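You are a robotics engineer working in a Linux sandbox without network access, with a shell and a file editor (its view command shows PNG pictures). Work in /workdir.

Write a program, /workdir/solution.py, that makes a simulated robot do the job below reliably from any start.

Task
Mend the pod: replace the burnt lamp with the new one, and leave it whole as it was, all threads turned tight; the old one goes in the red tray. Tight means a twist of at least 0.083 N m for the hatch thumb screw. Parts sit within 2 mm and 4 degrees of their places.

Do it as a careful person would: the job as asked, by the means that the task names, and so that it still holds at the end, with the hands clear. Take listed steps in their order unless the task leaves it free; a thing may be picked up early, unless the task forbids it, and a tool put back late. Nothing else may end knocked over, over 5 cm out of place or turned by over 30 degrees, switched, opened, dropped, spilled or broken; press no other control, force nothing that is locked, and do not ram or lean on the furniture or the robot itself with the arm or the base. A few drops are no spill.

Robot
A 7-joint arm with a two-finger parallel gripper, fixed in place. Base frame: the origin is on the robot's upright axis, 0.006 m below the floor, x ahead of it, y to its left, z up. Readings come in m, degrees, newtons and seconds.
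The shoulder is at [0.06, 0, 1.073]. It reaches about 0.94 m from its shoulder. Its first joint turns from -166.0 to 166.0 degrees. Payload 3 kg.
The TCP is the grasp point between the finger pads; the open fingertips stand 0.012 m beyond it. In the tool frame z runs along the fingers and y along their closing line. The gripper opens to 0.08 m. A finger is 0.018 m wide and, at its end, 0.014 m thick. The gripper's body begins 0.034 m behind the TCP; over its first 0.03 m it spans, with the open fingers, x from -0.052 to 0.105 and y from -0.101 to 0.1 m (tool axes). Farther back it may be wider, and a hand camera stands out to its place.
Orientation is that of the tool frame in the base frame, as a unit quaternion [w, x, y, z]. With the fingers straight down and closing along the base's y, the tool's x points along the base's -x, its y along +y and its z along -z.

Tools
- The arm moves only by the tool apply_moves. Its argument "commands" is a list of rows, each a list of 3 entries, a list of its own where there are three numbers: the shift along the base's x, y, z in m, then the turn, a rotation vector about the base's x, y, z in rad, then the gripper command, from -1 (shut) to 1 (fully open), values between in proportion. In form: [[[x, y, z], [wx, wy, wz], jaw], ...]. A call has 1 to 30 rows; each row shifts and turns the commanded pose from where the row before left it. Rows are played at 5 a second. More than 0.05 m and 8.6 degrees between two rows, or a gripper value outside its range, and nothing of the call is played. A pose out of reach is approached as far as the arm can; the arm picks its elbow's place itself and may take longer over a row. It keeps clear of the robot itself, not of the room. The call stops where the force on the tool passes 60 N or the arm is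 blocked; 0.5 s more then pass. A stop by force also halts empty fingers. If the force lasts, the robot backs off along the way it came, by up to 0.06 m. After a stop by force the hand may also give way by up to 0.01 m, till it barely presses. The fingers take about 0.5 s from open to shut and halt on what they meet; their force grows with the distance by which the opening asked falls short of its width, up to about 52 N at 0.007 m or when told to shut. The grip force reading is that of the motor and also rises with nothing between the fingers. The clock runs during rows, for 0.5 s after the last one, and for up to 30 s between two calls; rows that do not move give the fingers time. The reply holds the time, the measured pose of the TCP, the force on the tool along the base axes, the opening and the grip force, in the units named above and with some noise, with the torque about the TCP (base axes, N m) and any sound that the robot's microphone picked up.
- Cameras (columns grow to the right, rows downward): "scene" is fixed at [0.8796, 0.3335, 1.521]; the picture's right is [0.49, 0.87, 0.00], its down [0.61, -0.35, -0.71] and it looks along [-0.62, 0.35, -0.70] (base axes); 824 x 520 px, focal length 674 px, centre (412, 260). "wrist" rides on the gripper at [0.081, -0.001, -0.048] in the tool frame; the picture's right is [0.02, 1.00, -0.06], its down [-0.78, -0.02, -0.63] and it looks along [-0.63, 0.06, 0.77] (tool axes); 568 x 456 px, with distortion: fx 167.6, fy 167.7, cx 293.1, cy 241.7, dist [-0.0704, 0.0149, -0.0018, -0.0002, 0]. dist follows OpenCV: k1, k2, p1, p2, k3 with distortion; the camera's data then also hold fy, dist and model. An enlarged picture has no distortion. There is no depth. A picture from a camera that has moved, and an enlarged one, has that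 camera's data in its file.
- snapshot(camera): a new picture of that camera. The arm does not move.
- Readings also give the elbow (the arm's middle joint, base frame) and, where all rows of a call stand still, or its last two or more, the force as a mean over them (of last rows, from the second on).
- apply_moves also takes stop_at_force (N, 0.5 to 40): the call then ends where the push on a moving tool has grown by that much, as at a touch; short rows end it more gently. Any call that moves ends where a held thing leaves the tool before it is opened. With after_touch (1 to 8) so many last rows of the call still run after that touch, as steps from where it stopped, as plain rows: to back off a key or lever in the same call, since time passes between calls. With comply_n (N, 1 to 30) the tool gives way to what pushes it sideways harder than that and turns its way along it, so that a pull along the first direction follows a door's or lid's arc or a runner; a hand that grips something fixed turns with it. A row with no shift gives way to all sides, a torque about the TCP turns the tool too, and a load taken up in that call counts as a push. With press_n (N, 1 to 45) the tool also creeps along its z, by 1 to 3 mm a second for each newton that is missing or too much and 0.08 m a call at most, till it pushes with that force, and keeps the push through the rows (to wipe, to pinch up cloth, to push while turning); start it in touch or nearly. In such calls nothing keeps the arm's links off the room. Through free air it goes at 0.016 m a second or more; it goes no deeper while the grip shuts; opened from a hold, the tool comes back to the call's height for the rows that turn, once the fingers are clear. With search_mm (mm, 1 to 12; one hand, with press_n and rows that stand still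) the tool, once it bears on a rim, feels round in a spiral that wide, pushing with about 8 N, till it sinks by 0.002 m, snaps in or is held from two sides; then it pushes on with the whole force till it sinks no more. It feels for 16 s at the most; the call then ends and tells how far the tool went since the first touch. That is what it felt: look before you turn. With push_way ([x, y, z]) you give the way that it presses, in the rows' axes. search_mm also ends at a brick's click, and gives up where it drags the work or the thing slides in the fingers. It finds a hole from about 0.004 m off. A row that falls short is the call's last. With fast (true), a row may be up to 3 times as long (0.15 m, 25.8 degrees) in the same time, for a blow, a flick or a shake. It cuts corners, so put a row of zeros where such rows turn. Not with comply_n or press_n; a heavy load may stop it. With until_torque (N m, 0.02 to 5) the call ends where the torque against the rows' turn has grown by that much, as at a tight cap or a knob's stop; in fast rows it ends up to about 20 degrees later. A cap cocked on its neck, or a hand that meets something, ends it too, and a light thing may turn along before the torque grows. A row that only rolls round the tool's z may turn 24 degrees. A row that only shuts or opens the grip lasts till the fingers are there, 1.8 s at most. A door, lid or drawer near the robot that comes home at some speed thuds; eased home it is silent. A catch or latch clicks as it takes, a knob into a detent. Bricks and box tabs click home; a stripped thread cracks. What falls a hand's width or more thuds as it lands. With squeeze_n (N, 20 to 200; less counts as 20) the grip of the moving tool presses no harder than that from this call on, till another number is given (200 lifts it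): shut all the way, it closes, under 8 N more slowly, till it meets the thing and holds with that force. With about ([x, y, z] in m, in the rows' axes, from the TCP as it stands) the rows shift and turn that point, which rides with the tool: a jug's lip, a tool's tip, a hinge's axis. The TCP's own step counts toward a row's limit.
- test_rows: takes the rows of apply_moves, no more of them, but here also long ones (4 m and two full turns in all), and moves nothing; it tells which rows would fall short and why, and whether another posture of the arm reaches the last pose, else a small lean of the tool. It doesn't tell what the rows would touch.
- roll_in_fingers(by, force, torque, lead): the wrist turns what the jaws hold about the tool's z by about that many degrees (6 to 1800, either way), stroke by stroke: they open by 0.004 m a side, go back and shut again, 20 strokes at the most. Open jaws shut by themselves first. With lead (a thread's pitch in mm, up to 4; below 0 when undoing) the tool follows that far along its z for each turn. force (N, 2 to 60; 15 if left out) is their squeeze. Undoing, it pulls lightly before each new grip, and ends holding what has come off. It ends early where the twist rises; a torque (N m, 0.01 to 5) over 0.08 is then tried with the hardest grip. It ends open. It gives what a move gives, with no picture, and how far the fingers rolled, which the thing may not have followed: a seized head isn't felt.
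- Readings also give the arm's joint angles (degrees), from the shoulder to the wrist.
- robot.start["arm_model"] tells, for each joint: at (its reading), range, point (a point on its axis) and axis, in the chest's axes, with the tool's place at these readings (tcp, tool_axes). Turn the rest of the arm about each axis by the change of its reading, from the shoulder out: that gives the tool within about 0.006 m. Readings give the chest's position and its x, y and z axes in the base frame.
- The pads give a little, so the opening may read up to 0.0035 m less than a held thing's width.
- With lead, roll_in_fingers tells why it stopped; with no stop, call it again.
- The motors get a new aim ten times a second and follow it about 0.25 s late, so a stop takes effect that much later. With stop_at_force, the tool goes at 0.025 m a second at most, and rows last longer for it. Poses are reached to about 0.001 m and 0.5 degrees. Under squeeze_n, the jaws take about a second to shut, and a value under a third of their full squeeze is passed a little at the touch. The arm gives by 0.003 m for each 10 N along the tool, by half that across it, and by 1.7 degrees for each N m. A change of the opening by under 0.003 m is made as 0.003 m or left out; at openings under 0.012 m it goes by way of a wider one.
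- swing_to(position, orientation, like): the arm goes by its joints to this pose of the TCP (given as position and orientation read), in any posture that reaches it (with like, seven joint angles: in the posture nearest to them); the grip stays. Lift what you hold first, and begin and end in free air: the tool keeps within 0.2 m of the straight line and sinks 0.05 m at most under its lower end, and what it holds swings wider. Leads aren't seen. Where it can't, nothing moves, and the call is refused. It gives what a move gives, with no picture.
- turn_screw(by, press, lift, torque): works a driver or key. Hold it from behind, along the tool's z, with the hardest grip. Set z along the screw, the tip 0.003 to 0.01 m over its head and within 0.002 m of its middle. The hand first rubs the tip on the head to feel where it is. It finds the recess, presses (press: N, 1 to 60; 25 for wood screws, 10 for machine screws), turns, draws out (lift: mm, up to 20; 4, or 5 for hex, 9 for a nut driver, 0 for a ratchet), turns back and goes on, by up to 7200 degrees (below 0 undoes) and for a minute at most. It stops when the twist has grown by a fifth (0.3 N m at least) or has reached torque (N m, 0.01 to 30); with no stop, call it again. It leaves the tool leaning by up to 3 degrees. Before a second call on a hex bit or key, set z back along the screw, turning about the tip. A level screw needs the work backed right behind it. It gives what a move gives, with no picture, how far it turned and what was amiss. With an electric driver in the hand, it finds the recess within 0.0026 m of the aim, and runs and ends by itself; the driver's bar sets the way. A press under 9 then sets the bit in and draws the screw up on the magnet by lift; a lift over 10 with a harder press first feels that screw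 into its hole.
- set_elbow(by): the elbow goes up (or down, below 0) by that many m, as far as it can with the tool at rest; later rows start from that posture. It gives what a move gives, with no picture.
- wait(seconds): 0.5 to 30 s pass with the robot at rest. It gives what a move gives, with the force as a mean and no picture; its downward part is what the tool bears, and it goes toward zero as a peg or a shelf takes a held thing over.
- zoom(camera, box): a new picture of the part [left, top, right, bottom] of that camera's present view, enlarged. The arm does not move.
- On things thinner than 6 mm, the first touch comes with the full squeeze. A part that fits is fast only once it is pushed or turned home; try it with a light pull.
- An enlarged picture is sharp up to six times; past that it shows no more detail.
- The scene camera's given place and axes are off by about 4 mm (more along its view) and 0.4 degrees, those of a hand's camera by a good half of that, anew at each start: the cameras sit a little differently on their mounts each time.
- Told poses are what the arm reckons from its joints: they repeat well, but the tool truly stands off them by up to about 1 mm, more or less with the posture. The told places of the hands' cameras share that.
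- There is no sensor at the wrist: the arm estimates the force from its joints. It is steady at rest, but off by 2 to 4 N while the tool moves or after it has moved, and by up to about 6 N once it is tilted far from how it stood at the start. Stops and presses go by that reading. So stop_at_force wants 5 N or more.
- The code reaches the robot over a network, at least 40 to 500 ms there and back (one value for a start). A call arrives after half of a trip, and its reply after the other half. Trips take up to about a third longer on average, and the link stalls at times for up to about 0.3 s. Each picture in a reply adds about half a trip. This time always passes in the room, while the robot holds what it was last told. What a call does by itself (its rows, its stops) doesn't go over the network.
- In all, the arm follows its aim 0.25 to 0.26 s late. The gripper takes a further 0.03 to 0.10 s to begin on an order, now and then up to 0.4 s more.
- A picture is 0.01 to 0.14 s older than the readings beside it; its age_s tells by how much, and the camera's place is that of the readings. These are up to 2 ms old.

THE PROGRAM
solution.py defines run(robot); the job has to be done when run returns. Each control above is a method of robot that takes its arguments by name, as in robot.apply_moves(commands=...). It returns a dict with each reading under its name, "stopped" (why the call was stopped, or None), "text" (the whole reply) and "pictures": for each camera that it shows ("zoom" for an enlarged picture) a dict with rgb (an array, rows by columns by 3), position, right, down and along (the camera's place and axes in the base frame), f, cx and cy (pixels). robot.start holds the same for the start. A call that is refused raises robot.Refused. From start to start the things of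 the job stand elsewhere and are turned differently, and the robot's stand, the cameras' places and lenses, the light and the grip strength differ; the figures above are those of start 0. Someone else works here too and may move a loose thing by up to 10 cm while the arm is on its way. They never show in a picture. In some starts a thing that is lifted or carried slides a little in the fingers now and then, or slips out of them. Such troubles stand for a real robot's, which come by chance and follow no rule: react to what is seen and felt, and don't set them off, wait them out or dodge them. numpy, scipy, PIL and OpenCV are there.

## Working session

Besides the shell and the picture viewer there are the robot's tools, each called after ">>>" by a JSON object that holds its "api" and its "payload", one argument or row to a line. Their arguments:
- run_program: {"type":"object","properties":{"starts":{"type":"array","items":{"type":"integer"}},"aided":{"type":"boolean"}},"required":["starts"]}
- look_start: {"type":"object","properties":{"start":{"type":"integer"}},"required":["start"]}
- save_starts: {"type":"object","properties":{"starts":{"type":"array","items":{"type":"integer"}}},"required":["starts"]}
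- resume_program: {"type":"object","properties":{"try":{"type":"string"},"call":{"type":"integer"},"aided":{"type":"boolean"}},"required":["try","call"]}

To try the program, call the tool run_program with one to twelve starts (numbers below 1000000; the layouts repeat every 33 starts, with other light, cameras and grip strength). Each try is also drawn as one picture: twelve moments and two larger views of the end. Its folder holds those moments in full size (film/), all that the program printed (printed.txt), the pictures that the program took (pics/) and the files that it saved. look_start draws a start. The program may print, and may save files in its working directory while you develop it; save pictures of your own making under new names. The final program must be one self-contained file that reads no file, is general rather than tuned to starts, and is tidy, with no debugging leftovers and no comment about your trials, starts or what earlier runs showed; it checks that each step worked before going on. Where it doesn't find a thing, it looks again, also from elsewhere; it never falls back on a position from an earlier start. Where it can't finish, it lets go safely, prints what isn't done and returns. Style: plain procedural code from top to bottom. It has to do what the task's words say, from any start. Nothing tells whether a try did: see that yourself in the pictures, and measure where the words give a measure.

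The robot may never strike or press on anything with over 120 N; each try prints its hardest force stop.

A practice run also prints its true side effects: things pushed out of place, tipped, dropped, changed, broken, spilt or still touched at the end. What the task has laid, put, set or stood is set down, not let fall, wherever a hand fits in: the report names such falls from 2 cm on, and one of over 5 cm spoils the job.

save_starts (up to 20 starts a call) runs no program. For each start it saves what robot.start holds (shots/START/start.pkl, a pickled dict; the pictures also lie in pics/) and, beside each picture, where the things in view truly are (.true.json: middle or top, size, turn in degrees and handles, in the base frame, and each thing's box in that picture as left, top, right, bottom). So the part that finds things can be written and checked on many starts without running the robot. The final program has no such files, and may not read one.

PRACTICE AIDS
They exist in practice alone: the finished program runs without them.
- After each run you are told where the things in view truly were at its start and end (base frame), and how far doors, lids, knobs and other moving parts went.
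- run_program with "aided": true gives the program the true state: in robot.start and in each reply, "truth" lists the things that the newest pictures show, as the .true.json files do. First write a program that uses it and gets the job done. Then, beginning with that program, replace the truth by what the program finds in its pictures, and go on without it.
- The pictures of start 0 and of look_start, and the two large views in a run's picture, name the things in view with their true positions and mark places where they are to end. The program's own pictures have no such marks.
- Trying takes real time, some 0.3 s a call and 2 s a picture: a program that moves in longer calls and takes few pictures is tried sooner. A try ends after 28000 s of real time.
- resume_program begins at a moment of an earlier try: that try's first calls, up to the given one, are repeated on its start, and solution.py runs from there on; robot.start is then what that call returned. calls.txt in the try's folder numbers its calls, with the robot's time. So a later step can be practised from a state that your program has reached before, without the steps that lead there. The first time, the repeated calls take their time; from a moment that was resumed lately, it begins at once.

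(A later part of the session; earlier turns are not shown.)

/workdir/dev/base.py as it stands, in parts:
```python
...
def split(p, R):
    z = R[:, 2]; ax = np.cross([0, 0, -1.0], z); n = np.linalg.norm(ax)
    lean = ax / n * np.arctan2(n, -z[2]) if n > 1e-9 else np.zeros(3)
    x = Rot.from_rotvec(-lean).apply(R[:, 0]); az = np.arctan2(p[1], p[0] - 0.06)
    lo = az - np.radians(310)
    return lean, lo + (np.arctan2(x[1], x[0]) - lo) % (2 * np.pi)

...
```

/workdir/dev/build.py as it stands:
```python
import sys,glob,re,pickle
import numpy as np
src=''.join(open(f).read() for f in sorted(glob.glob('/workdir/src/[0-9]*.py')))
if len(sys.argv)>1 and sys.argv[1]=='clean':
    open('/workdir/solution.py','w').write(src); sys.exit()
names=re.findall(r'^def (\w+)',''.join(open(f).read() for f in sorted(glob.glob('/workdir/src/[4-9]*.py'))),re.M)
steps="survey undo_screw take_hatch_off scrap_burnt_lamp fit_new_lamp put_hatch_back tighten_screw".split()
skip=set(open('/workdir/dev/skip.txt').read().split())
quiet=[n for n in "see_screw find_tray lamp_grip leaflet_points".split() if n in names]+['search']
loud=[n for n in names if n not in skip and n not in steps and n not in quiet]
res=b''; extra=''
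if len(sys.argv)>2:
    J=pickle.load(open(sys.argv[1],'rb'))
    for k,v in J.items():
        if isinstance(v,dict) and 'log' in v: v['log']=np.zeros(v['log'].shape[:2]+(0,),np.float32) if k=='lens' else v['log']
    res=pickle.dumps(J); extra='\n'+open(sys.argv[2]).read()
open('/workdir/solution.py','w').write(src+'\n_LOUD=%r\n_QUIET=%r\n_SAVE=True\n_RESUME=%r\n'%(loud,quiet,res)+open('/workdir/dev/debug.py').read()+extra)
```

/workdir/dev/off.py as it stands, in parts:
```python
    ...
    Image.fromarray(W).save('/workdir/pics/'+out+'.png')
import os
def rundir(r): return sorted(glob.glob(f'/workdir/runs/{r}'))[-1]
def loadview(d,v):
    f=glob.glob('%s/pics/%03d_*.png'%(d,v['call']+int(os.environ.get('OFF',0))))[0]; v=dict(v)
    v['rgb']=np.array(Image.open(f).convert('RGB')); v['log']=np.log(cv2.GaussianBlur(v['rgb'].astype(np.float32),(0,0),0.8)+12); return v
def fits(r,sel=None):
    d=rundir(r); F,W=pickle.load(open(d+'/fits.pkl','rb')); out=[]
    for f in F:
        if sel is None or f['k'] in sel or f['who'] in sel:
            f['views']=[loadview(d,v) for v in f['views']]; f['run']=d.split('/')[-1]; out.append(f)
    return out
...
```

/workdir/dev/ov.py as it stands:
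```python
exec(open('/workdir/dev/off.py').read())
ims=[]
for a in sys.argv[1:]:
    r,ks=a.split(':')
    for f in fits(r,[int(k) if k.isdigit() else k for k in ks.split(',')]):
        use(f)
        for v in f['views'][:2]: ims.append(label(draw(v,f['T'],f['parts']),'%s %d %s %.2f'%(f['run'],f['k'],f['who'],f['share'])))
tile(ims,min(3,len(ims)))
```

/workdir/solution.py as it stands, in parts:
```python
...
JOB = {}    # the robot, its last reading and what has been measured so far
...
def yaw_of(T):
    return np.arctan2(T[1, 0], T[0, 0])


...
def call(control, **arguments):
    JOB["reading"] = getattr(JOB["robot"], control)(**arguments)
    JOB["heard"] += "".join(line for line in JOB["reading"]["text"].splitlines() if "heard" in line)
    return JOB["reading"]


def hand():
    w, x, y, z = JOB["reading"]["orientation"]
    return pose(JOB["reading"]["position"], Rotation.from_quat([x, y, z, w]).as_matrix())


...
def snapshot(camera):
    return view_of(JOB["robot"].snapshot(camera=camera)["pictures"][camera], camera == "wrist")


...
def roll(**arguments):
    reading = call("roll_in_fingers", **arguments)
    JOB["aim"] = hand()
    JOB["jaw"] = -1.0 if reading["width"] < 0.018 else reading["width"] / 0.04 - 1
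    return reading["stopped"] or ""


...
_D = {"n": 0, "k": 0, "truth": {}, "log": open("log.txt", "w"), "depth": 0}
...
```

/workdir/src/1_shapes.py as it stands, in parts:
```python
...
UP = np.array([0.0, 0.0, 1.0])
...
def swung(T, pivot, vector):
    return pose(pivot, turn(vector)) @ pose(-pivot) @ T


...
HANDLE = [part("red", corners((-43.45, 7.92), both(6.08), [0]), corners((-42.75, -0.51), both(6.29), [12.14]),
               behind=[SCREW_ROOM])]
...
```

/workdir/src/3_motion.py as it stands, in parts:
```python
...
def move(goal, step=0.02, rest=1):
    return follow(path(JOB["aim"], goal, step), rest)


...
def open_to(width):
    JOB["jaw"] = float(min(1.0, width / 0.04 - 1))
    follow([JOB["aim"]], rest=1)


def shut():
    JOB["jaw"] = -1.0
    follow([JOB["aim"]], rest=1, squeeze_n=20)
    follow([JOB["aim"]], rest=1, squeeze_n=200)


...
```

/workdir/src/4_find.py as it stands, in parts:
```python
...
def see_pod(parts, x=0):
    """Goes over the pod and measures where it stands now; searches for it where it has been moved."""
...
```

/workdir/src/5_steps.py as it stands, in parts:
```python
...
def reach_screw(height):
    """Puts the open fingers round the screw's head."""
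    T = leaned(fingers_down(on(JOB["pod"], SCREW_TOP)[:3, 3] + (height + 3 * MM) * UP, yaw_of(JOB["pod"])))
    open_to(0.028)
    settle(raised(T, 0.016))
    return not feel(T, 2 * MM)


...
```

```bash
cd /workdir; dev/lg 018_start15 "> grip_hatch" "< take_hatch" "TRUE (red|new|engine pod [bl])"; ls runs/018_start15/pics | grep png | tr '\n' ' '; head -8 runs/018_start15/calls.txt; ls runs/018_start0/pics | grep png | tr '\n' ' '
```

```text
 > grip_hatch #57
 #58 appl[2] t264 pod[-0.0 -1.0 46.5|0.1 -0.1 -0.1] F [0.6 -0.4 -0.3] T [-0.06 0.12 0.02] w25.0 
 #59 appl[3] t265 pod[-7.9 -1.0 31.6|0.1 -0.1 -0.1] F [1.7 0.1 -0.7] T [-0.01 0.06 -0.05] w25.0 
 #60 appl[3] t267 pod[-7.7 0.1 31.8|0.1 -0.1 -0.1] F [1.7 0.6 -0.4] T [-0.09 0.07 -0.02] w25.0 
 #61 appl[3] t268 pod[-8.6 -0.2 30.8|0.1 -0.1 -0.1] F [2.1 0.3 -0.5] T [-0.2 0.18 -0.09] w25.0 
 #62 appl[3] t269 pod[-7.6 0.0 30.7|0.1 -0.1 -0.1] F [2.0 0.5 -0.8] T [-0.08 0.28 -0.22] w25.0 
 #63 appl[3] t270 pod[-7.6 -0.1 30.8|0.1 0.1 0.4] F [1.0 0.4 -0.8] T [-0.07 0.13 -0.11] w25.0 
 #64 appl[9 6] t273 pod[-7.9 -0.4 13.9|0.1 0.1 0.4] F [0.9 0.1 -1.1] T [-0.13 0.12 0.0] w25.0 
 #65 appl[2 20] t275 pod[-8.1 -0.1 14.3|0.1] F [1.1 0.5 -0.6] T [-0.12 0.14 -0.06] w12.0 
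 TRUE pod hatch [0.764 0.362 0.812] -56.0 0 [0.793 0.831]
 #66 appl[2 200] t276 pod[-8.2 -0.2 14.3|0.1] F [1.1 0.5 -0.5] T [-0.12 0.14 -0.07] w11.5 
 < grip_hatch [8.2 -0.2 14.3|0.1]
 #67 appl[10] t279 pod[-8.2 -0.8 26.1|0.1] F [1.1 0.1 -1.8] T [-0.1 0.16 -0.08] w0.0 ['stopped in row 10: the held thing left the tool; the commanded pose is']
 TRUE pod hatch [0.764 0.362 0.812] -57.0 0 [0.793 0.831]
 TRUE hatch thumb screw [0.784 0.331 0.823] 63.0 0 [0.811 0.835]
 #68 appl[7] t281 pod[-8.4 -0.7 46.2|0.1] F [1.1 -0.5 -2.5] T [-0.1 0.03 -0.21] w0.0 
 > in_hand #68
 fit39 in_hand 0.58 [761.1 365.3 819.1|-56.5] d [-4.2 0.0 -31.1|-0.2] 
 < in_hand [4.0 -0.2 45.4|0.3]
 #70 appl[10] t284 pod[-23.4 -84.6 -4.7|0.1] F [0.3 0.8 -1.1] T [-0.14 -0.02 0.0] w0.0 
 > in_hand #70
 fit40 in_hand 0.00 [685.3 330.6 802.8|-56.2 0.5 0.0] d [-2.4 1.6 3.6|0.0 0.5 0.0] 
 < in_hand None
 > set_down #71
 #72 appl[4] t286 pod[-22.8 -83.4 -23.0|0.1 0.0 0.8] F [-0.1 0.4 4.0] T [0.19 -0.14 0.01] w0.0 
 #73 appl[21 5] t287 pod[-22.7 -83.4 -22.7|-0.0 -0.1 0.7] F [0.8 0.4 1.0] T [0.03 -0.06 -0.15] w0.0 ['TOUCH3']
 #74 appl[2] t288 pod[-23.7 -84.4 -22.6|-0.0 -0.1 0.6] F [1.1 -0.1 1.7] T [0.0 -0.11 -0.01] w0.0 
 TRUE pod hatch [0.763 0.362 0.812] -57.0 0 [0.793 0.831]
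 #75 appl[2] t289 pod[-23.7 -84.4 -22.1|-0.0 -0.2 0.4] F [0.0 -0.2 0.3] T [0.01 -0.06 -0.05] w12.0 
 #76 appl[4] t291 pod[-23.2 -84.3 1.9|-0.0 -0.1 0.2] F [0.0 0.7 -0.8] T [-0.11 -0.02 -0.17] w12.0 
 < set_down True
 < take_hatch_off True
000_scene.png 000_wrist.png 001_wrist.png 002_scene.png 005_wrist.png 006_zoom.png 009_zoom.png 011_zoom.png 014_zoom.png 017_zoom.png 019_zoom.png 022_zoom.png 025_wrist.png 027_zoom.png 040_zoom.png 053_zoom.png 064_zoom.png 069_wrist.png 072_zoom.png 085_zoom.png 087_zoom.png 094_zoom.png 097_wrist.png 099_zoom.png 101_wrist.png 104_zoom.png 106_wrist.png 108_zoom.png 110_wrist.png 1 0.1 s snapshot
2 0.4 s snapshot
3 10.0 s apply_moves
4 10.2 s snapshot
5 12.0 s zoom
6 16.0 s apply_moves
7 16.2 s zoom
8 20.1 s apply_moves
000_scene.png 000_wrist.png 001_wrist.png 002_scene.png 005_wrist.png 006_zoom.png 009_zoom.png 011_zoom.png 014_zoom.png 017_zoom.png 019_zoom.png 021_zoom.png 024_wrist.png 026_zoom.png 039_zoom.png 052_zoom.png 061_zoom.png 066_wrist.png 069_zoom.png 082_zoom.png 084_zoom.png 092_zoom.png 093_zoom.png 116_wrist.png 124_wrist.png 126_zoom.png 129_zoom.png 132_zoom.png 142_zoom.png 145_zoom.png 147_zoom.png 162_zoom.png 173_zoom.png 176_zoom.png 177_zoom.png 189_zoom.png 202_zoom.png 214_zoom.png 225_zoom.png 
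```

```bash
cd /workdir; dev/lg 018_start0 "> fit_new_lamp" "" "TRUE (red|engine pod [bl]|burnt)|see_screw 0\.[0-9][0-9] |follow_pod|see_pod|appl\[3\]|> "
```

```text
 #105 appl[27] t336 pod[210.9 -34.8 130.2|-101.3 -0.0 -0.2] F [-0.1 -1.8 1.1] T [0.18 0.05 -0.12] w25.9 
 < search ((0.7986 [515.9 602.8 754.4|35.3]) (0.7985 [515.9 602.7 754.4|-144.8]))
 < search ((0.8553 [516.6 605.3 745.9|36.1]) (0.8552 [516.5 605.3 745.9|35.5]))
 #107 appl[9] t339 pod[189.2 -24.0 50.6|-71.6] F [-0.2 0.3 -1.1] T [-0.04 0.05 -0.02] w25.9 
 #109 appl[19] t343 pod[175.9 -70.9 50.3|38.2 -0.2 -0.2] F [0.5 -0.9 -0.1] T [0.05 0.25 -0.05] w25.9 
 fit44 find_lamp 0.99 [515.5 603.6 754.1|35.4] d [-1.8 -0.8 8.2|-0.7] 
 fit45 find_lamp 0.89 [515.5 603.6 754.5|35.4] d [-0.0 -0.0 0.3|0.0] 
 < search ((0.3855 [444.1 626.6 754.4|-40.3]) (0.3522 [499.7 550.2 754.4|6.6]))
 fit46 find_lamp 0.00 [444.1 626.6 754.4|-40.3] d [-0.0 0.0 0.0|0.0] 
 < find_lamp [515.5 603.6 754.5|35.4]
 < lamp_grip ([522.4 608.5 773.6|33.2 2.2 -0.0] 0.0230)
 #111 appl[2] t346 pod[175.9 -70.9 50.3|38.7 -0.2 -0.2] F [0.8 -1.3 0.4] T [0.03 0.25 -0.11] w22.9 
 #112 appl[8] t348 pod[205.8 -47.6 -17.7|38.9 2.2 -0.1] F [-0.8 -0.5 1.2] T [0.05 0.0 -0.05] w22.9 
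 fit47 pick_new_lamp 0.73 [515.3 603.4 754.5|35.4] d [-0.3 -0.0 -0.0|0.1] 
 #114 appl[4] t349 pod[204.3 -47.9 -40.4|38.9 2.2 -0.1] F [0.0 -0.6 -1.4] T [-0.1 0.01 0.06] w22.9 
 #119 appl[9 6] t356 pod[204.3 -46.7 -53.0|38.9 2.2 -0.1] F [-0.8 -1.5 -1.4] T [0.15 -0.04 0.07] w22.9 
 #120 appl[2 20] t358 pod[204.2 -46.6 -52.8|38.9 2.2 -0.1] F [-0.8 -1.6 -1.4] T [0.15 -0.04 0.07] w14.4 
 TRUE new lamp [0.514 0.604 0.76] 33.0 0 [0.754 0.767]
 #121 appl[2 200] t359 pod[204.2 -46.6 -52.8|38.9 2.2 -0.1] F [-0.8 -1.6 -1.4] T [0.15 -0.04 0.07] w13.9 
 #122 appl[6] t361 pod[204.8 -45.5 -17.6|38.9 2.2 -0.1] F [0.0 -1.5 -0.6] T [0.2 0.0 0.01] w13.9 
 TRUE new lamp [0.514 0.606 0.796] 33.0 0 [0.789 0.802]
 TRUE new lamp [0.514 0.606 0.795] 33.0 0 [0.789 0.802]
 fit48 in_hand 0.70 [516.2 605.0 789.5|33.2 -0.6 -0.1] d [0.5 0.0 -0.1|0.0 -2.8 -0.0] 
 < in_hand [-8.0 -0.0 20.0|-0.0 2.8 -0.0]
 < pick_new_lamp [-8.0 -0.0 20.0|-0.0 2.8 -0.0]
 #124 appl[16] t365 pod[-34.7 0.0 60.3|0.1 0.1 -0.1] F [0.6 -0.7 0.0] T [-0.07 0.15 0.08] w13.9 
 TRUE new lamp [0.279 0.68 0.873] -6.0 2 [0.866 0.88]
 #126 appl[7] t367 pod[-6.3 0.2 13.2|-0.0 2.9 -0.1] F [-0.1 -0.2 -0.7] T [0.05 0.15 -0.18] w13.9 
 TRUE new lamp [0.306 0.678 0.827] -6.0 1 [0.82 0.833]
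 TRUE new lamp [0.305 0.678 0.827] -6.0 1 [0.82 0.833]
 fit51 in_hand 0.71 [307.7 677.0 820.5|-5.7 0.1 -0.1] d [0.2 0.0 0.1|0.0] 
 < in_hand [-7.8 -0.0 19.9|-0.1 2.7 0.0]
 TRUE new lamp [0.306 0.678 0.82] -6.0 1 [0.813 0.826]
 TRUE new lamp [0.306 0.677 0.82] -6.0 1 [0.813 0.826]
 TRUE new lamp [0.306 0.677 0.819] -6.0 1 [0.812 0.825]
 TRUE new lamp [0.306 0.678 0.819] -6.0 1 [0.813 0.826]
 #133 appl[10 6] t376 pod[-6.0 0.3 3.0|-0.0 2.5 0.3] F [0.8 -1.6 1.2] T [0.09 0.16 -0.11] w13.9 ['TOUCH9']
 TRUE pod hatch [0.317 0.593 0.773] -5.0 0 [0.754 0.791]
 TRUE new lamp [0.306 0.678 0.816] -6.0 1 [0.81 0.823]
 TRUE hatch thumb screw [0.354 0.59 0.779] 121.0 0 [0.767 0.79]
 TRUE engine pod [0.316 0.677 0.79] -6.0 0 [0.754 0.827]
 #134 appl[6 10] t377 pod[-6.0 0.8 1.5|-0.0 2.6 0.6] F [0.6 -2.3 9.7] T [0.16 0.31 0.01] w13.9 
 TRUE new lamp [0.306 0.678 0.815] -6.0 1 [0.808 0.821]
 #135 appl[6 20] t379 pod[-6.1 1.4 -0.4|0.0 2.7 0.7] F [-0.7 -4.8 19.8] T [-0.08 0.43 0.03] w13.9 
 TRUE pod hatch [0.317 0.594 0.773] -5.0 0 [0.754 0.791]
 TRUE new lamp [0.306 0.679 0.813] -6.0 1 [0.807 0.82]
 TRUE hatch thumb screw [0.354 0.591 0.779] 121.0 0 [0.767 0.79]
 TRUE engine pod [0.316 0.678 0.79] -6.0 0 [0.754 0.827]
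 #136 appl[6 30] t381 pod[-6.2 2.2 -3.3|-0.1 2.2 0.7] F [-0.3 -4.2 29.5] T [-0.21 0.08 0.1] w13.9 ['heard: snap']
 TRUE pod hatch [0.317 0.595 0.773] -5.0 0 [0.754 0.791]
 TRUE new lamp [0.306 0.68 0.81] -6.0 0 [0.804 0.816]
 TRUE hatch thumb screw [0.354 0.592 0.779] 121.0 0 [0.767 0.79]
 TRUE engine pod [0.316 0.679 0.79] -6.0 0 [0.754 0.827]
 #137 appl[6 1] t383 pod[-7.3 0.2 -3.3|-0.1 2.3 0.3] F [1.0 0.2 -1.0] T [0.05 0.11 0.09] w13.9 
 TRUE pod hatch [0.316 0.593 0.773] -5.0 0 [0.754 0.791]
 TRUE new lamp [0.305 0.678 0.81] -6.0 0 [0.804 0.816]
 TRUE hatch thumb screw [0.353 0.59 0.779] 121.0 0 [0.767 0.79]
 TRUE engine pod [0.315 0.677 0.79] -6.0 0 [0.754 0.827]
 #138 appl[2] t384 pod[-7.1 0.2 -2.3|-0.1 2.5 -0.2] F [-1.2 0.0 -0.2] T [-0.12 -0.11 -0.03] w25.9 
 #139 appl[5] t386 pod[-7.0 0.2 27.5|-0.1 2.5 -0.2] F [0.3 -0.3 -1.6] T [0.14 0.06 -0.04] w25.9 
 < fit_new_lamp True
 #140 appl[8] t388 pod[7.3 -83.2 30.6|0.4 0.3 -0.2] F [0.1 -0.9 0.5] T [0.03 0.04 -0.06] w25.9 
 fit52 find_hatch 0.84 [318.5 592.5 778.9|-4.9] d [-3.1 0.4 0.0|0.3] 
 < find_hatch [318.5 592.5 778.9|-4.9]
 #142 appl[2] t389 pod[7.3 -83.2 30.5|0.4 0.3 -0.2] F [0.1 -1.0 0.5] T [0.04 0.05 -0.06] w25.9 
 #143 appl[5] t390 pod[-3.8 -82.7 -17.0|0.9 0.3 -0.2] F [-0.4 -0.8 -1.9] T [-0.01 0.02 0.03] w25.9 
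 #148 appl[9 6] t398 pod[-4.6 -83.5 -34.4|1.0 -0.1 -0.1] F [-0.8 -2.1 0.6] T [0.17 0.07 -0.06] w25.9 
 #149 appl[2 20] t399 pod[-4.2 -83.7 -34.5|1.0 0.2 -0.0] F [0.6 -1.7 -0.1] T [0.05 0.26 -0.08] w11.8 
 TRUE hatch thumb screw [0.353 0.59 0.779] 121.0 0 [0.768 0.79]
 #150 appl[2 200] t400 pod[-4.4 -83.7 -34.4|1.0 0.3 -0.0] F [-0.1 -0.9 0.1] T [0.11 0.07 0.05] w11.3 
 TRUE pod hatch [0.316 0.592 0.773] -5.0 0 [0.754 0.791]
 TRUE hatch thumb screw [0.353 0.589 0.779] 121.0 0 [0.768 0.79]
 < grip_hatch [8.4 -0.8 13.5|0.2 0.3 0.0]
 #151 appl[6] t402 pod[-4.3 -83.8 -14.0|1.0 0.3 -0.0] F [0.5 -1.3 0.7] T [0.06 0.09 -0.06] w11.3 
 TRUE pod hatch [0.316 0.592 0.793] -5.0 0 [0.775 0.812]
 TRUE hatch thumb screw [0.353 0.589 0.799] 121.0 0 [0.788 0.811]
 TRUE hatch thumb screw [0.353 0.59 0.799] 121.0 0 [0.788 0.811]
 fit53 in_hand 0.83 [318.4 591.9 799.3|-4.8 0.2 -0.0] d [-0.1 -0.5 0.1|0.2 0.2 -0.0] 
 < in_hand [8.3 -0.3 13.4|0.1 0.1 0.0]
 #153 appl[10] t405 pod[-8.3 -0.3 48.1|0.1 0.2 0.3] F [-1.3 -0.1 0.7] T [-0.11 -0.11 0.02] w11.3 
 TRUE pod hatch [0.32 0.675 0.855] -6.0 0 [0.836 0.874]
 TRUE hatch thumb screw [0.357 0.672 0.861] 121.0 0 [0.85 0.873]
 fit56 in_hand 0.74 [322.8 674.7 861.3|-5.7 0.4 0.3] d [0.1 -0.6 -0.2|0.0 0.2 -0.0] 
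 < in_hand [8.4 0.3 13.6|0.0 -0.1 -0.0]
 TRUE pod hatch [0.316 0.677 0.847] -6.0 3 [0.825 0.869]
 TRUE hatch thumb screw [0.354 0.674 0.851] 121.0 3 [0.839 0.863]
 TRUE pod hatch [0.316 0.677 0.846] -6.0 3 [0.824 0.868]
 TRUE hatch thumb screw [0.354 0.674 0.85] 121.0 3 [0.838 0.862]
 TRUE pod hatch [0.317 0.677 0.846] -6.0 3 [0.824 0.868]
 TRUE hatch thumb screw [0.354 0.673 0.85] 121.0 3 [0.838 0.862]
 TRUE pod hatch [0.316 0.677 0.847] -6.0 3 [0.825 0.869]
 TRUE hatch thumb screw [0.354 0.674 0.851] 121.0 3 [0.839 0.863]
 #161 appl[12 6] t414 pod[-9.7 0.1 29.8|0.0 3.4 0.1] F [0.9 -0.1 0.7] T [0.01 0.24 0.04] w11.3 
 TRUE pod hatch [0.316 0.677 0.837] -6.0 3 [0.815 0.858]
 TRUE hatch thumb screw [0.354 0.674 0.841] 121.0 3 [0.829 0.853]
 #162 appl[4 6] t416 pod[-7.6 0.0 30.6|0.0 3.4 0.1] F [-0.3 0.0 0.2] T [-0.03 0.2 0.08] w11.3 
 TRUE pod hatch [0.319 0.677 0.837] -6.0 3 [0.815 0.859]
 TRUE hatch thumb screw [0.356 0.673 0.841] 121.0 3 [0.829 0.853]
 #163 appl[8 6] t418 pod[-7.2 -0.1 29.1|0.3 1.0 -0.0] F [-0.2 0.2 -0.3] T [-0.16 0.06 0.05] w11.3 ['TOUCH7']
 TRUE pod hatch [0.32 0.676 0.836] -5.0 1 [0.817 0.855]
 TRUE hatch thumb screw [0.357 0.673 0.842] 121.0 1 [0.83 0.853]
 #164 appl[2] t419 pod[-7.4 -0.0 29.1|0.4 1.0 -0.0] F [-0.2 0.0 1.1] T [0.0 0.01 0.02] w26.3 
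 TRUE pod hatch [0.319 0.677 0.82] -6.0 0 [0.802 0.839]
 TRUE hatch thumb screw [0.356 0.673 0.832] 122.0 0 [0.82 0.843]
 #165 appl[5] t420 pod[-7.2 0.5 59.4|0.4 0.5 -0.1] F [-0.4 -0.2 -1.0] T [0.08 0.07 -0.14] w26.3 
 < put_hatch_back True
 #166 appl[5] t422 pod[0.3 0.4 45.5|-0.2 -0.2 0.2] F [-0.4 -1.4 0.5] T [0.08 -0.1 0.03] w26.3 
 < see_screw 0.0045
 #168 appl[2] t423 pod[0.0 -0.2 45.5|-0.2 -0.2 0.1] F [-0.4 -1.4 0.4] T [0.08 -0.1 0.03] w26.3 
 #169 appl[4] t425 pod[36.2 0.5 35.2|-0.2 -0.2 0.1] F [-1.1 -1.1 0.1] T [0.1 0.07 0.0] w26.3 
 #174 appl[8 6] t432 pod[36.7 -0.0 19.6|0.4 -0.0 -0.3] F [-0.5 -0.8 1.5] T [0.16 0.06 -0.03] w26.3 
 < reach_screw True
 #175 roll[1800 20 0.8 0.12] t493 pod[36.8 0.3 20.3|139.5 -0.4 -0.1] F [0.0 -0.1 0.0] T [0.0 0.01 -0.04] w24.2 ['fingers rolled: 1120.0' 'strokes: 7']
 TRUE pod hatch [0.32 0.678 0.82] -6.0 0 [0.802 0.839]
 TRUE new lamp [0.306 0.679 0.81] -6.0 0 [0.804 0.816]
 TRUE hatch thumb screw [0.357 0.674 0.83] 80.0 0 [0.818 0.841]
 TRUE engine pod [0.316 0.678 0.79] -6.0 0 [0.754 0.827]
 #176 appl[30] t499 pod[3.4 -0.2 50.2|-14.5 -0.0 -0.1] F [-1.2 -2.3 0.4] T [0.17 -0.01 -0.09] w24.2 
 #177 appl[5] t501 pod[0.6 0.2 44.8|-0.1 -0.1 -0.2] F [0.3 0.5 0.0] T [0.04 0.06 0.04] w24.2 
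 < see_screw 0.0019
 #179 appl[2] t502 pod[0.1 -0.3 44.9|-0.2 -0.1 -0.2] F [0.2 0.5 0.0] T [0.04 0.06 0.04] w28.3 
 #180 appl[4] t504 pod[37.0 -0.0 32.8|-0.2 -0.1 -0.2] F [-0.5 -1.3 0.9] T [0.11 0.15 0.0] w28.3 
 #185 appl[8 6] t511 pod[36.3 -0.1 16.6|-0.2 -0.3 0.2] F [-0.6 -0.9 0.1] T [0.08 0.0 0.01] w28.3 
 < reach_screw True
 #186 roll[1800 20 0.8 0.12] t571 pod[37.4 -0.9 18.3|140.0 0.8 -0.1] F [0.2 -1.4 -0.5] T [0.15 0.09 0.01] w24.1 ['fingers rolled: 1120.0' 'strokes: 7']
 TRUE pod hatch [0.321 0.677 0.82] -6.0 0 [0.802 0.839]
 TRUE new lamp [0.307 0.678 0.81] -6.0 0 [0.804 0.816]
 TRUE hatch thumb screw [0.358 0.673 0.827] 40.0 0 [0.816 0.839]
 TRUE engine pod [0.317 0.677 0.79] -6.0 0 [0.754 0.827]
 #187 appl[30] t578 pod[3.1 -1.9 49.8|-14.9 -0.5 -0.0] F [-1.1 -1.0 0.2] T [0.1 0.09 0.01] w24.1 
 #188 appl[5] t580 pod[0.8 -1.9 44.6|-0.5 -0.3 -0.1] F [-0.5 -0.4 0.9] T [-0.02 0.05 0.05] w24.1 
 fit73 see_screw 1.00 [359.8 673.0 838.6|-5.5] d [-0.0 -0.0 -0.4|-0.0] 
 fit74 see_screw 1.00 [359.8 673.0 838.6|-5.5] d [-0.0 -0.0 -3.4|-0.0] 
 fit75 see_screw 1.00 [359.8 673.0 838.6|-5.5] d [-0.0 -0.0 -6.4|-0.0] 
 fit76 see_screw 1.00 [359.8 673.0 838.6|-5.5] d [-0.0 -0.0 -9.4|-0.0] 
 fit77 see_screw 1.00 [359.8 673.0 838.6|-5.5] d [-0.0 -0.0 -12.4|-0.0] 
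 < see_screw -0.0004
 #190 appl[2] t581 pod[-0.1 -1.5 44.5|-0.4 -0.3 -0.1] F [-0.4 -0.5 0.9] T [-0.01 0.05 0.05] w28.1 
 #191 appl[5] t582 pod[37.0 -1.8 30.2|-0.4 -0.3 -0.1] F [-0.4 -1.8 -0.2] T [0.06 0.0 -0.07] w28.1 
 #196 appl[8 6] t590 pod[36.2 -0.2 15.0|-0.3 -0.2 -0.1] F [1.4 -1.9 0.6] T [0.16 0.24 0.06] w28.1 
 < reach_screw True
 #197 roll[1800 20 0.8 0.12] t616 pod[36.6 -0.7 15.3|-88.8 -0.1 0.1] F [0.0 -0.5 0.4] T [-0.01 0.1 0.01] w24.2 ['fingers rolled: 301.0' 'strokes: 4' 'stopped: the twist at the wrist rose to the torque
 TRUE new lamp [0.307 0.679 0.81] -6.0 0 [0.804 0.816]
 TRUE hatch thumb screw [0.358 0.674 0.826] 83.0 0 [0.815 0.838]
 TRUE engine pod [0.317 0.678 0.79] -6.0 0 [0.754 0.827]
 #198 appl[17] t620 pod[0.4 0.8 45.3|0.2 -0.1 -0.1] F [-1.7 -0.1 0.0] T [0.09 -0.06 0.04] w24.2 
 fit81 see_screw 1.00 [360.1 673.3 837.7|-5.8] d [-0.0 0.0 -4.3|-0.0] 
 fit82 see_screw 1.00 [360.1 673.3 837.7|-5.8] d [-0.0 0.0 -7.3|-0.0] 
 fit83 see_screw 1.00 [360.1 673.3 837.7|-5.8] d [-0.0 0.0 -10.3|-0.0] 
 fit84 see_screw 1.00 [360.1 673.3 837.7|-5.8] d [-0.0 0.0 -13.3|-0.0] 
 < see_screw -0.0013
 < tighten_screw True
 #200 appl[6] t622 pod[0.2 0.1 145.3|0.5 -0.1 -0.1] F [-0.9 -2.0 1.1] T [0.17 -0.06 -0.14] w24.2 
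```

```bash
cd /workdir; python - <<'E'
s=open('dev/off.py').read()
s=s.replace('''    f=glob.glob('%s/pics/%03d_*.png'%(d,v['call']+int(os.environ.get('OFF',0))))[0]; v=dict(v)''','''    if d not in _ord: _ord[d]=dict(zip(sorted(pickle.load(open(d+'/fits.pkl','rb'))[1])[::-1],sorted(glob.glob(d+'/pics/*.png'),key=lambda p:int(p.split('/')[-1].split('_')[0]))[::-1]))
    f=_ord[d][v['call']]; v=dict(v)''').replace('import os\n','import os\n_ord={}\n')
open('dev/off.py','w').write(s)
E
for r in 018_start1 018_start14; do echo == $r; dev/lg $r "> undo" | grep -E "roll|< see_screw|heard|lamp_grip|free_spot|in_hand 0|left the|reach[:;, ]" | cut -c1-170;  dev/lg $r "> put_hatch" "< put_hatch" | grep -E -A1 "appl\[[0-9]+ 6\]" | tail -14| cut -c1-120; done; python dev/ov.py 018_start0:in_hand,find_hatch,pick_new_lamp,pry_lamp_out
```

```text
== 018_start1
 < see_screw -0.0009
 #29 roll[-1800 30 -0.8] t120 pod[38.1 -0.5 17.1|119.7 -0.6 -0.0] F [1.3 1.3 -0.6] T [-0.18 0.19 0.08] w24.5 ['fingers rolled: -840.0' 'strokes: 6']
 < see_screw 0.0009
 #39 roll[-1800 30 -0.8] t199 pod[38.3 0.0 19.5|120.2 -0.3 0.8] F [0.5 1.1 -1.8] T [-0.25 0.18 0.08] w24.8 ['fingers rolled: -840.0' 'strokes: 6']
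 < see_screw 0.0029
 #49 roll[-1800 30 -0.8] t276 pod[38.5 0.6 26.2|120.1 0.2 -0.3] F [1.1 2.4 -2.9] T [-0.22 0.19 0.02] w14.8 ['fingers rolled: -840.0' 'strokes: 6' 'stopped: it has come of
 < see_screw 0.0107
 > free_spot #52
 < free_spot [191.8 606.7 748.8|-12.3]
 fit39 in_hand 0.62 [225.1 685.0 855.3|-12.1 0.7 -0.0] d [-0.1 0.1 -0.2|0.2 0.7 -0.0] 
 fit40 in_hand 0.67 [192.2 606.2 803.6|-12.2 0.2 -0.0] d [0.5 -0.2 0.1|0.1 0.2 -0.0] 
 #91 appl[2] t346 pod[-20.8 0.3 -0.4|-0.1 -16.1 -0.1] F [2.1 -0.3 -1.2] T [-0.06 -0.06 -0.08] w15.1 ['heard: pop']
 < lamp_grip ([382.0 684.2 767.6|149.1 -21.6 -2.6] 0.0236)
 > free_spot #130
 < free_spot [74.6 605.8 748.8|-102.4]
 < lamp_grip ([366.6 630.0 767.6|-41.1 18.7 -0.0] 0.0236)
 > free_spot #141
 < free_spot [74.6 605.8 748.8|-102.4]
 < lamp_grip ([74.0 606.0 767.6|-102.4] 0.0236)
 fit64 in_hand 0.69 [74.3 606.2 783.9|-102.6 -0.3 0.1] d [-0.1 -0.3 0.1|0.0 -0.4 -0.0] 
 fit67 in_hand 0.78 [210.8 687.1 817.5|-12.6 -0.1 -0.1] d [0.7 0.2 0.5|-0.0 -0.3 -0.0] 
 #192 appl[6 20] t585 pod[-16.0 0.4 -5.3|-0.4 0.3 0.3] F [1.2 -7.9 21.3] T [-0.15 -0.05 0.24] w15.1 ['heard: snap']
 fit69 in_hand 0.70 [192.1 605.8 794.1|-12.1 0.3 -0.0] d [0.7 -0.0 0.5|0.2 0.3 -0.0] 
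 fit72 in_hand 0.66 [224.1 684.1 858.5|-12.6 0.6 0.2] d [-0.3 -0.3 0.1|-0.0 0.3 -0.0] 
 < see_screw 0.0047
 #230 roll[1800 20 0.8 0.12] t704 pod[38.4 0.4 17.8|149.3 -0.3 0.1] F [0.1 1.0 -4.7] T [-0.22 0.08 0.13] w24.8 ['fingers rolled: 1110.0' 'strokes: 7']
 < see_screw 0.0023
 #241 roll[1800 20 0.8 0.12] t784 pod[38.5 -0.6 14.8|149.6 -0.1 -0.8] F [0.0 2.8 -0.1] T [-0.26 0.14 0.01] w24.8 ['fingers rolled: 1110.0' 'strokes: 7']
 < see_screw -0.0003
 #248 roll[1800 20 0.8 0.12] t823 pod[37.9 -0.0 15.0|-34.8 -0.4 0.4] F [1.0 2.3 -2.0] T [-0.31 0.26 0.13] w24.8 ['fingers rolled: 265.0' 'strokes: 4' 'stopped: the twist 
 < see_screw -0.0010
 #204 appl[9 6] t604 pod[-25.2 -84.5 -35.0|-0.3 -0.1 0.4] F [-0.2 1.7 0.9] T [-0.31 0.06 0.23] w26.3 
 #205 appl[2 20] t606 pod[-25.1 -84.6 -35.2|-0.3 0.0 0.2] F [0.2 2.4 0.3] T [-0.33 0.14 0.18] w12.2 
--
 #216 appl[13 6] t623 pod[-10.4 -0.5 31.0|-0.6 2.7 0.2] F [0.0 1.9 -1.4] T [-0.23 0.14 0.16] w11.9 
 TRUE pod hatch [0.222 0.685 0.834] -13.0 3 [0.812 0.856]
--
 #217 appl[4 6] t625 pod[-8.5 0.2 30.5|-0.6 2.7 0.2] F [0.8 3.0 -0.3] T [-0.43 0.22 0.17] w11.9 
 TRUE pod hatch [0.225 0.686 0.834] -13.0 3 [0.812 0.856]
--
 #218 appl[8 6] t627 pod[-8.7 -0.2 30.2|-0.5 1.3 0.3] F [-0.6 2.4 -2.1] T [-0.3 0.06 0.09] w11.9 ['TOUCH6']
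 TRUE pod hatch [0.225 0.685 0.834] -13.0 1 [0.813 0.854]
== 018_start14
 < see_screw -0.0011
 #29 roll[-1800 30 -0.8] t125 pod[39.1 -0.4 16.9|90.7 -0.2 0.3] F [1.6 1.3 -2.1] T [-0.23 0.02 -0.12] w24.2 ['fingers rolled: -990.0' 'strokes: 7']
 < see_screw 0.0012
 #39 roll[-1800 30 -0.8] t212 pod[38.4 -1.6 19.0|90.7 0.2 0.3] F [0.6 -1.2 -2.0] T [-0.01 0.04 -0.13] w24.2 ['fingers rolled: -990.0' 'strokes: 7']
 < see_screw 0.0036
 #49 roll[-1800 30 -0.8] t245 pod[37.3 0.2 24.6|89.8 -0.2 0.0] F [0.5 0.0 -3.1] T [-0.11 0.07 -0.05] w14.2 ['fingers rolled: -270.0' 'strokes: 3' 'stopped: it has come of
 < see_screw 0.0083
 > free_spot #52
 < free_spot [294.5 674.5 755.0|-12.8]
 fit39 in_hand 0.60 [328.1 753.2 861.4|-12.6 1.8 -0.0] d [0.7 -0.1 0.3|0.2 1.8 -0.0] 
 fit40 in_hand 0.76 [295.4 673.7 809.3|-12.7 0.3 -0.0] d [1.1 -0.1 -0.2|0.1 0.3 -0.0] 
 #96 appl[2] t315 pod[-21.7 0.8 0.2|-0.2 -18.4 -0.2] F [1.7 -1.5 -1.0] T [-0.12 -0.28 -0.1] w14.8 ['heard: pop']
 < lamp_grip ([510.2 614.0 765.3|1.3] 0.0233)
 fit48 in_hand 0.76 [510.9 614.0 780.3|1.6 -0.6 -0.0] d [-0.2 -0.1 -0.3|-0.0 -0.6 -0.0] 
 fit51 in_hand 0.79 [310.9 757.6 821.2|-12.8 -0.1 -0.2] d [-0.0 -0.1 -0.1|0.0] 
 #135 appl[6 10] t381 pod[-14.8 0.3 -3.2|0.0 0.5 0.3] F [0.4 -5.1 9.4] T [-0.11 -0.18 -0.07] w14.4 ['heard: snap']
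 fit53 in_hand 0.77 [294.2 675.5 799.9|-12.6 0.4 -0.1] d [0.7 0.0 0.4|0.0 0.4 -0.0] 
 fit56 in_hand 0.67 [326.7 753.9 864.2|-12.4 1.1 0.0] d [-0.2 -0.4 0.7|0.0 1.1 -0.0] 
 < see_screw 0.0036
 #174 roll[1800 20 0.8 0.12] t495 pod[36.2 0.9 16.7|158.9 0.4 0.1] F [0.4 -0.6 -3.1] T [0.01 0.05 -0.12] w24.7 ['fingers rolled: 1100.0' 'strokes: 7']
 < see_screw 0.0012
 #185 roll[1800 20 0.8 0.12] t580 pod[39.0 -1.3 14.2|-97.6 1.0 0.6] F [-1.6 -0.4 0.1] T [-0.09 -0.23 -0.05] w24.6 ['fingers rolled: 1052.0' 'strokes: 8' 'stopped: the twi
 < see_screw -0.0012
 #147 appl[8 6] t399 pod[-23.4 -84.2 -34.7|0.0 -0.1 0.2] F [0.7 0.2 -1.2] T [-0.14 0.04 0.0] w26.4 
 #148 appl[2 20] t400 pod[-23.4 -84.1 -34.6|0.0 -0.1 0.2] F [0.7 0.1 -1.3] T [-0.11 0.06 -0.01] w12.1 
--
 #160 appl[12 6] t416 pod[-10.5 -0.1 30.1|-0.2 2.0 0.3] F [-0.2 -1.7 -2.5] T [0.21 -0.07 -0.08] w11.8 
 TRUE pod hatch [0.323 0.755 0.839] -13.0 2 [0.818 0.86]
--
 #161 appl[4 6] t418 pod[-8.5 -0.3 30.2|-0.2 2.0 0.3] F [-0.5 -1.5 -3.1] T [0.16 -0.05 -0.11] w11.8 
 TRUE pod hatch [0.325 0.754 0.839] -13.0 2 [0.817 0.86]
--
 #162 appl[8 6] t420 pod[-9.0 0.3 30.7|-0.4 0.5 0.3] F [-1.3 -0.5 -2.2] T [0.0 -0.07 -0.1] w11.8 ['TOUCH5']
 TRUE pod hatch [0.325 0.755 0.84] -13.0 1 [0.82 0.859]
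```

View /workdir/pics/c.png

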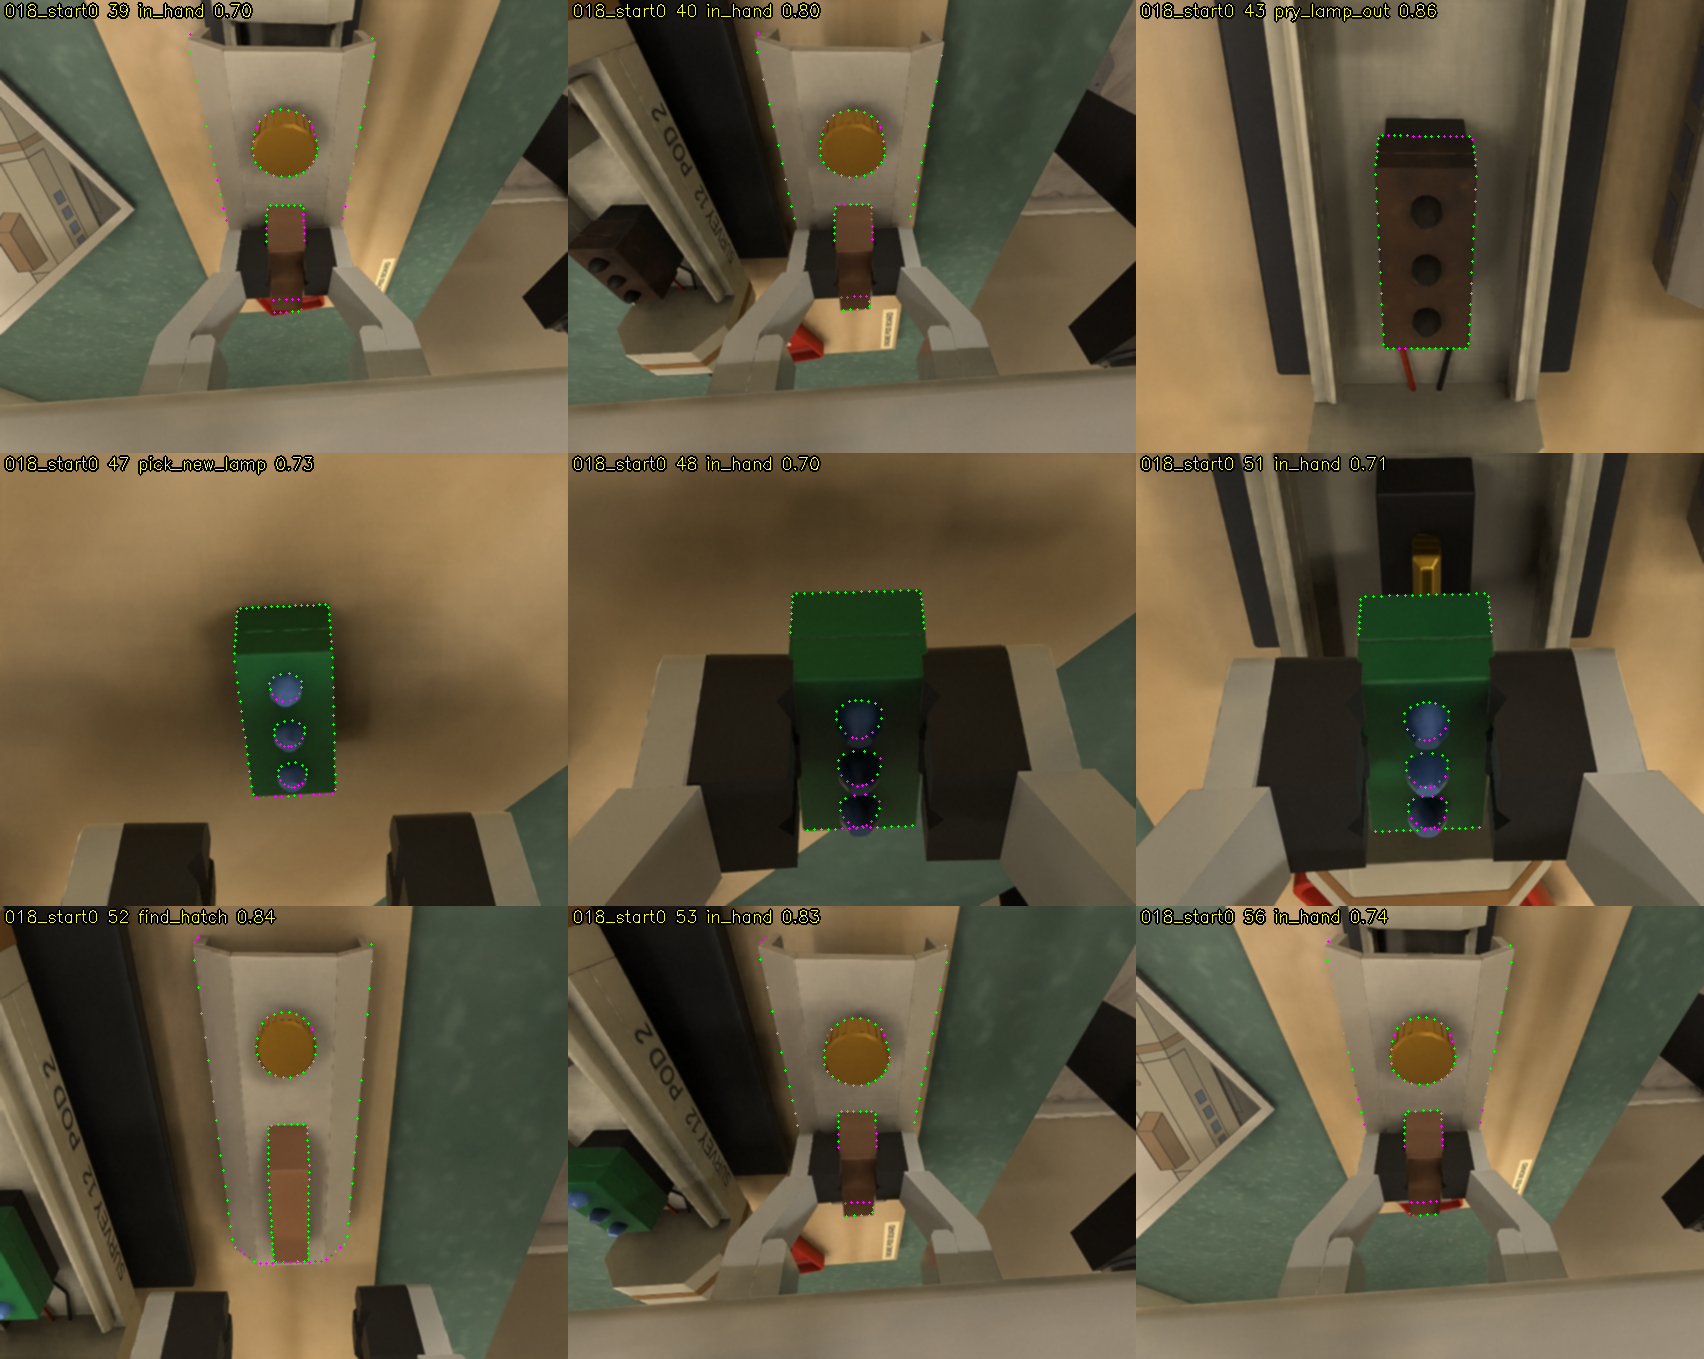

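```bash
cd /workdir; tail -8 runs/018_start0/calls.txt; ls runs/018_start0/*.pkl; cat > dev/x1.py <<'E'
def _after():
    call("wait", seconds=0.5); JOB["aim"] = hand(); JOB["jaw"] = -0.3
    def pr(tag):
        r = JOB["reading"]; JOB["robot"].snapshot(camera="wrist")
        print(tag, "hand %.1f" % np.degrees(yaw_of(hand())), "Tz", r["torque"][2], "screw", _D["truth"]["hatch thumb screw"][1], "pod", _D["truth"].get("engine pod", [0, 0])[1], JOB["heard"], r["stopped"] and r["stopped"][:50])
    pr("start")
    for tq in (0.085, 0.1, 0.12, 0.15, 0.2, 0.3, 0.5):
        roll(by=90, force=20, lead=0.8, torque=tq); pr(tq)
E
python dev/build.py runs/018_start0/job_165_tighten_screw.pkl dev/x1.py; ls -la solution.py
```

```text
193 584.9 s apply_moves
194 586.1 s apply_moves
195 587.3 s apply_moves
196 589.5 s apply_moves
197 615.6 s roll_in_fingers
198 619.6 s apply_moves
199 619.7 s zoom
200 621.7 s apply_moves
runs/018_start0/fits.pkl
runs/018_start0/job_104_fit_new_lamp.pkl
runs/018_start0/job_139_put_hatch_back.pkl
runs/018_start0/job_165_tighten_screw.pkl
runs/018_start0/job_19_undo_screw.pkl
runs/018_start0/job_1_survey.pkl
runs/018_start0/job_50_take_hatch_off.pkl
runs/018_start0/job_74_scrap_burnt_lamp.pkl
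-rw-r--r-- 1 agent agent 8380133 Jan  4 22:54 solution.py
```

```bash
cd /workdir; sed -i "s/ if k=='lens' else v\['log'\]//" dev/build.py; python dev/build.py runs/018_start0/job_165_tighten_screw.pkl dev/x1.py; ls -la solution.py
```

```text
-rw-r--r-- 1 agent agent 68195 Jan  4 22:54 solution.py
```

>>> {"api": "resume_program", "payload": {
  "try": "018_start0",
  "call": 197,
  "aided": true
}}

```text
start 0: the program ran to its end; ended at 724 s after 16 calls; force stops 0; side effects: the hand isn't clear of ep hatch; picture: runs/019_start0/film.png
truly, at the start (base frame, m): pod hatch middle [0.322, 0.677, 0.82], turned -4.0 degrees; new lamp middle [0.517, 0.602, 0.76], turned 35.0 degrees; hatch thumb screw middle [0.359, 0.674, 0.827], turned 3.0 degrees; red tray top [0.088, 0.696, 0.758], turned -167.0 degrees
truly, at the end (base frame, m): pod hatch middle [0.321, 0.679, 0.82], turned -10.0 degrees; hatch thumb screw middle [0.358, 0.672, 0.826], turned 63.0 degrees; engine pod middle [0.317, 0.679, 0.79], turned -10.0 degrees; engine pod board middle [0.305, 0.671, 0.757], turned -3.0 degrees; engine pod leaflet middle [0.415, 0.958, 0.878], turned 13.0 degrees; red tray middle [0.084, 0.702, 0.762], turned -167.0 degrees
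start hand -94.3 Tz 0.02 screw 83.0 pod -6.0 heard: snap None
0.085 hand -95.4 Tz -0.11 screw 88.0 pod -6.0 heard: snap the twist at the wrist rose to the torque asked fo
0.1 hand -110.0 Tz -0.08 screw 84.0 pod -6.0 heard: snap the twist at the wrist rose to the torque asked fo
0.12 hand -115.3 Tz -0.12 screw 79.0 pod -6.0 heard: snap the twist at the wrist rose to the torque asked fo
0.15 hand 149.7 Tz 0.01 screw 73.0 pod -7.0 heard: snap None
0.2 hand 179.8 Tz -0.05 screw 69.0 pod -8.0 heard: snap None
0.3 hand 149.7 Tz 0.0 screw 66.0 pod -9.0 heard: snap None
0.5 hand 179.7 Tz 0.02 screw 63.0 pod -10.0 heard: snap None
calls 16 sim 724 cpu 0
```

```bash
cd /workdir; grep roll runs/019_start0/log.txt | sed 's/  */ /g' | cut -c1-220; cat > dev/x1.py <<'E'
def _after():
    call("wait", seconds=0.5); JOB["aim"] = hand(); JOB["jaw"] = -0.3; JOB["heard"] = ""
    def pr(tag):
        r = call("wait", seconds=0.5); JOB["robot"].zoom(camera="wrist", box=[0, 0, 400, 400])
        print(tag, "hand %.1f" % np.degrees(yaw_of(hand())), "T", r["torque"][2], "Fz", r["ft_force"][2], "w", r["width"], "screw", _D["truth"]["hatch thumb screw"][1], "pod", _D["truth"].get("engine pod", [0, 0])[1], JOB["heard"])
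    see_pod(HANDLE); reach_screw(-0.001)
    pr("start"); shut(); pr("shut")
    for k in range(14):
        move(swung(JOB["aim"], JOB["aim"][:3, 3], -np.radians(3) * UP)); pr(k)
    open_to(0.028); pr("open")
E
python dev/build.py runs/018_start0/job_165_tighten_screw.pkl dev/x1.py
```

```text
 #3 roll[90, 20, 0.8, 0.085] t628 pod[38.2 0.7 15.3|-89.8 0.1 0.1] F [-0.1, -1.4, -0.2] T [0.18, 0.25, -0.11] w24.2 ['fingers rolled: 1.0', 'strokes: 2', 'stopped: the twist at the wrist rose to the torque asked for']
 #5 roll[90, 20, 0.8, 0.1] t639 pod[38.0 0.6 15.4|-104.3 0.2 0.1] F [-1.9, -1.2, 0.8] T [0.07, -0.11, -0.08] w23.4 ['fingers rolled: 9.0', 'strokes: 2', 'stopped: the twist at the wrist rose to the torque asked for']
 #7 roll[90, 20, 0.8, 0.12] t651 pod[38.1 0.6 15.4|-109.7 0.2 0.1] F [-0.1, -1.1, 1.1] T [0.12, 0.18, -0.12] w24.2 ['fingers rolled: 2.0', 'strokes: 2', 'stopped: the twist at the wrist rose to the torque asked for']
 #9 roll[90, 20, 0.8, 0.15] t668 pod[38.2 -0.2 15.6|155.4 0.3 0.1] F [-0.4, -1.3, 0.8] T [0.04, 0.02, 0.01] w24.2 ['fingers rolled: 90.0', 'strokes: 3']
 #11 roll[90, 20, 0.8, 0.2] t690 pod[39.1 0.2 15.2|-174.6 0.5 -0.0] F [-1.1, -2.1, 0.1] T [0.2, -0.01, -0.05] w24.2 ['fingers rolled: 90.0', 'strokes: 2']
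 #13 roll[90, 20, 0.8, 0.3] t704 pod[38.7 -0.3 15.4|155.4 0.2 -0.1] F [1.6, -0.2, 1.3] T [0.07, 0.39, 0.0] w24.1 ['fingers rolled: 90.0', 'strokes: 2']
 #15 roll[90, 20, 0.8, 0.5] t724 pod[38.3 -0.3 16.7|-174.7 -0.1 0.2] F [-1.0, -1.4, 0.6] T [0.08, -0.02, 0.02] w24.2 ['fingers rolled: 90.0', 'strokes: 2']
```

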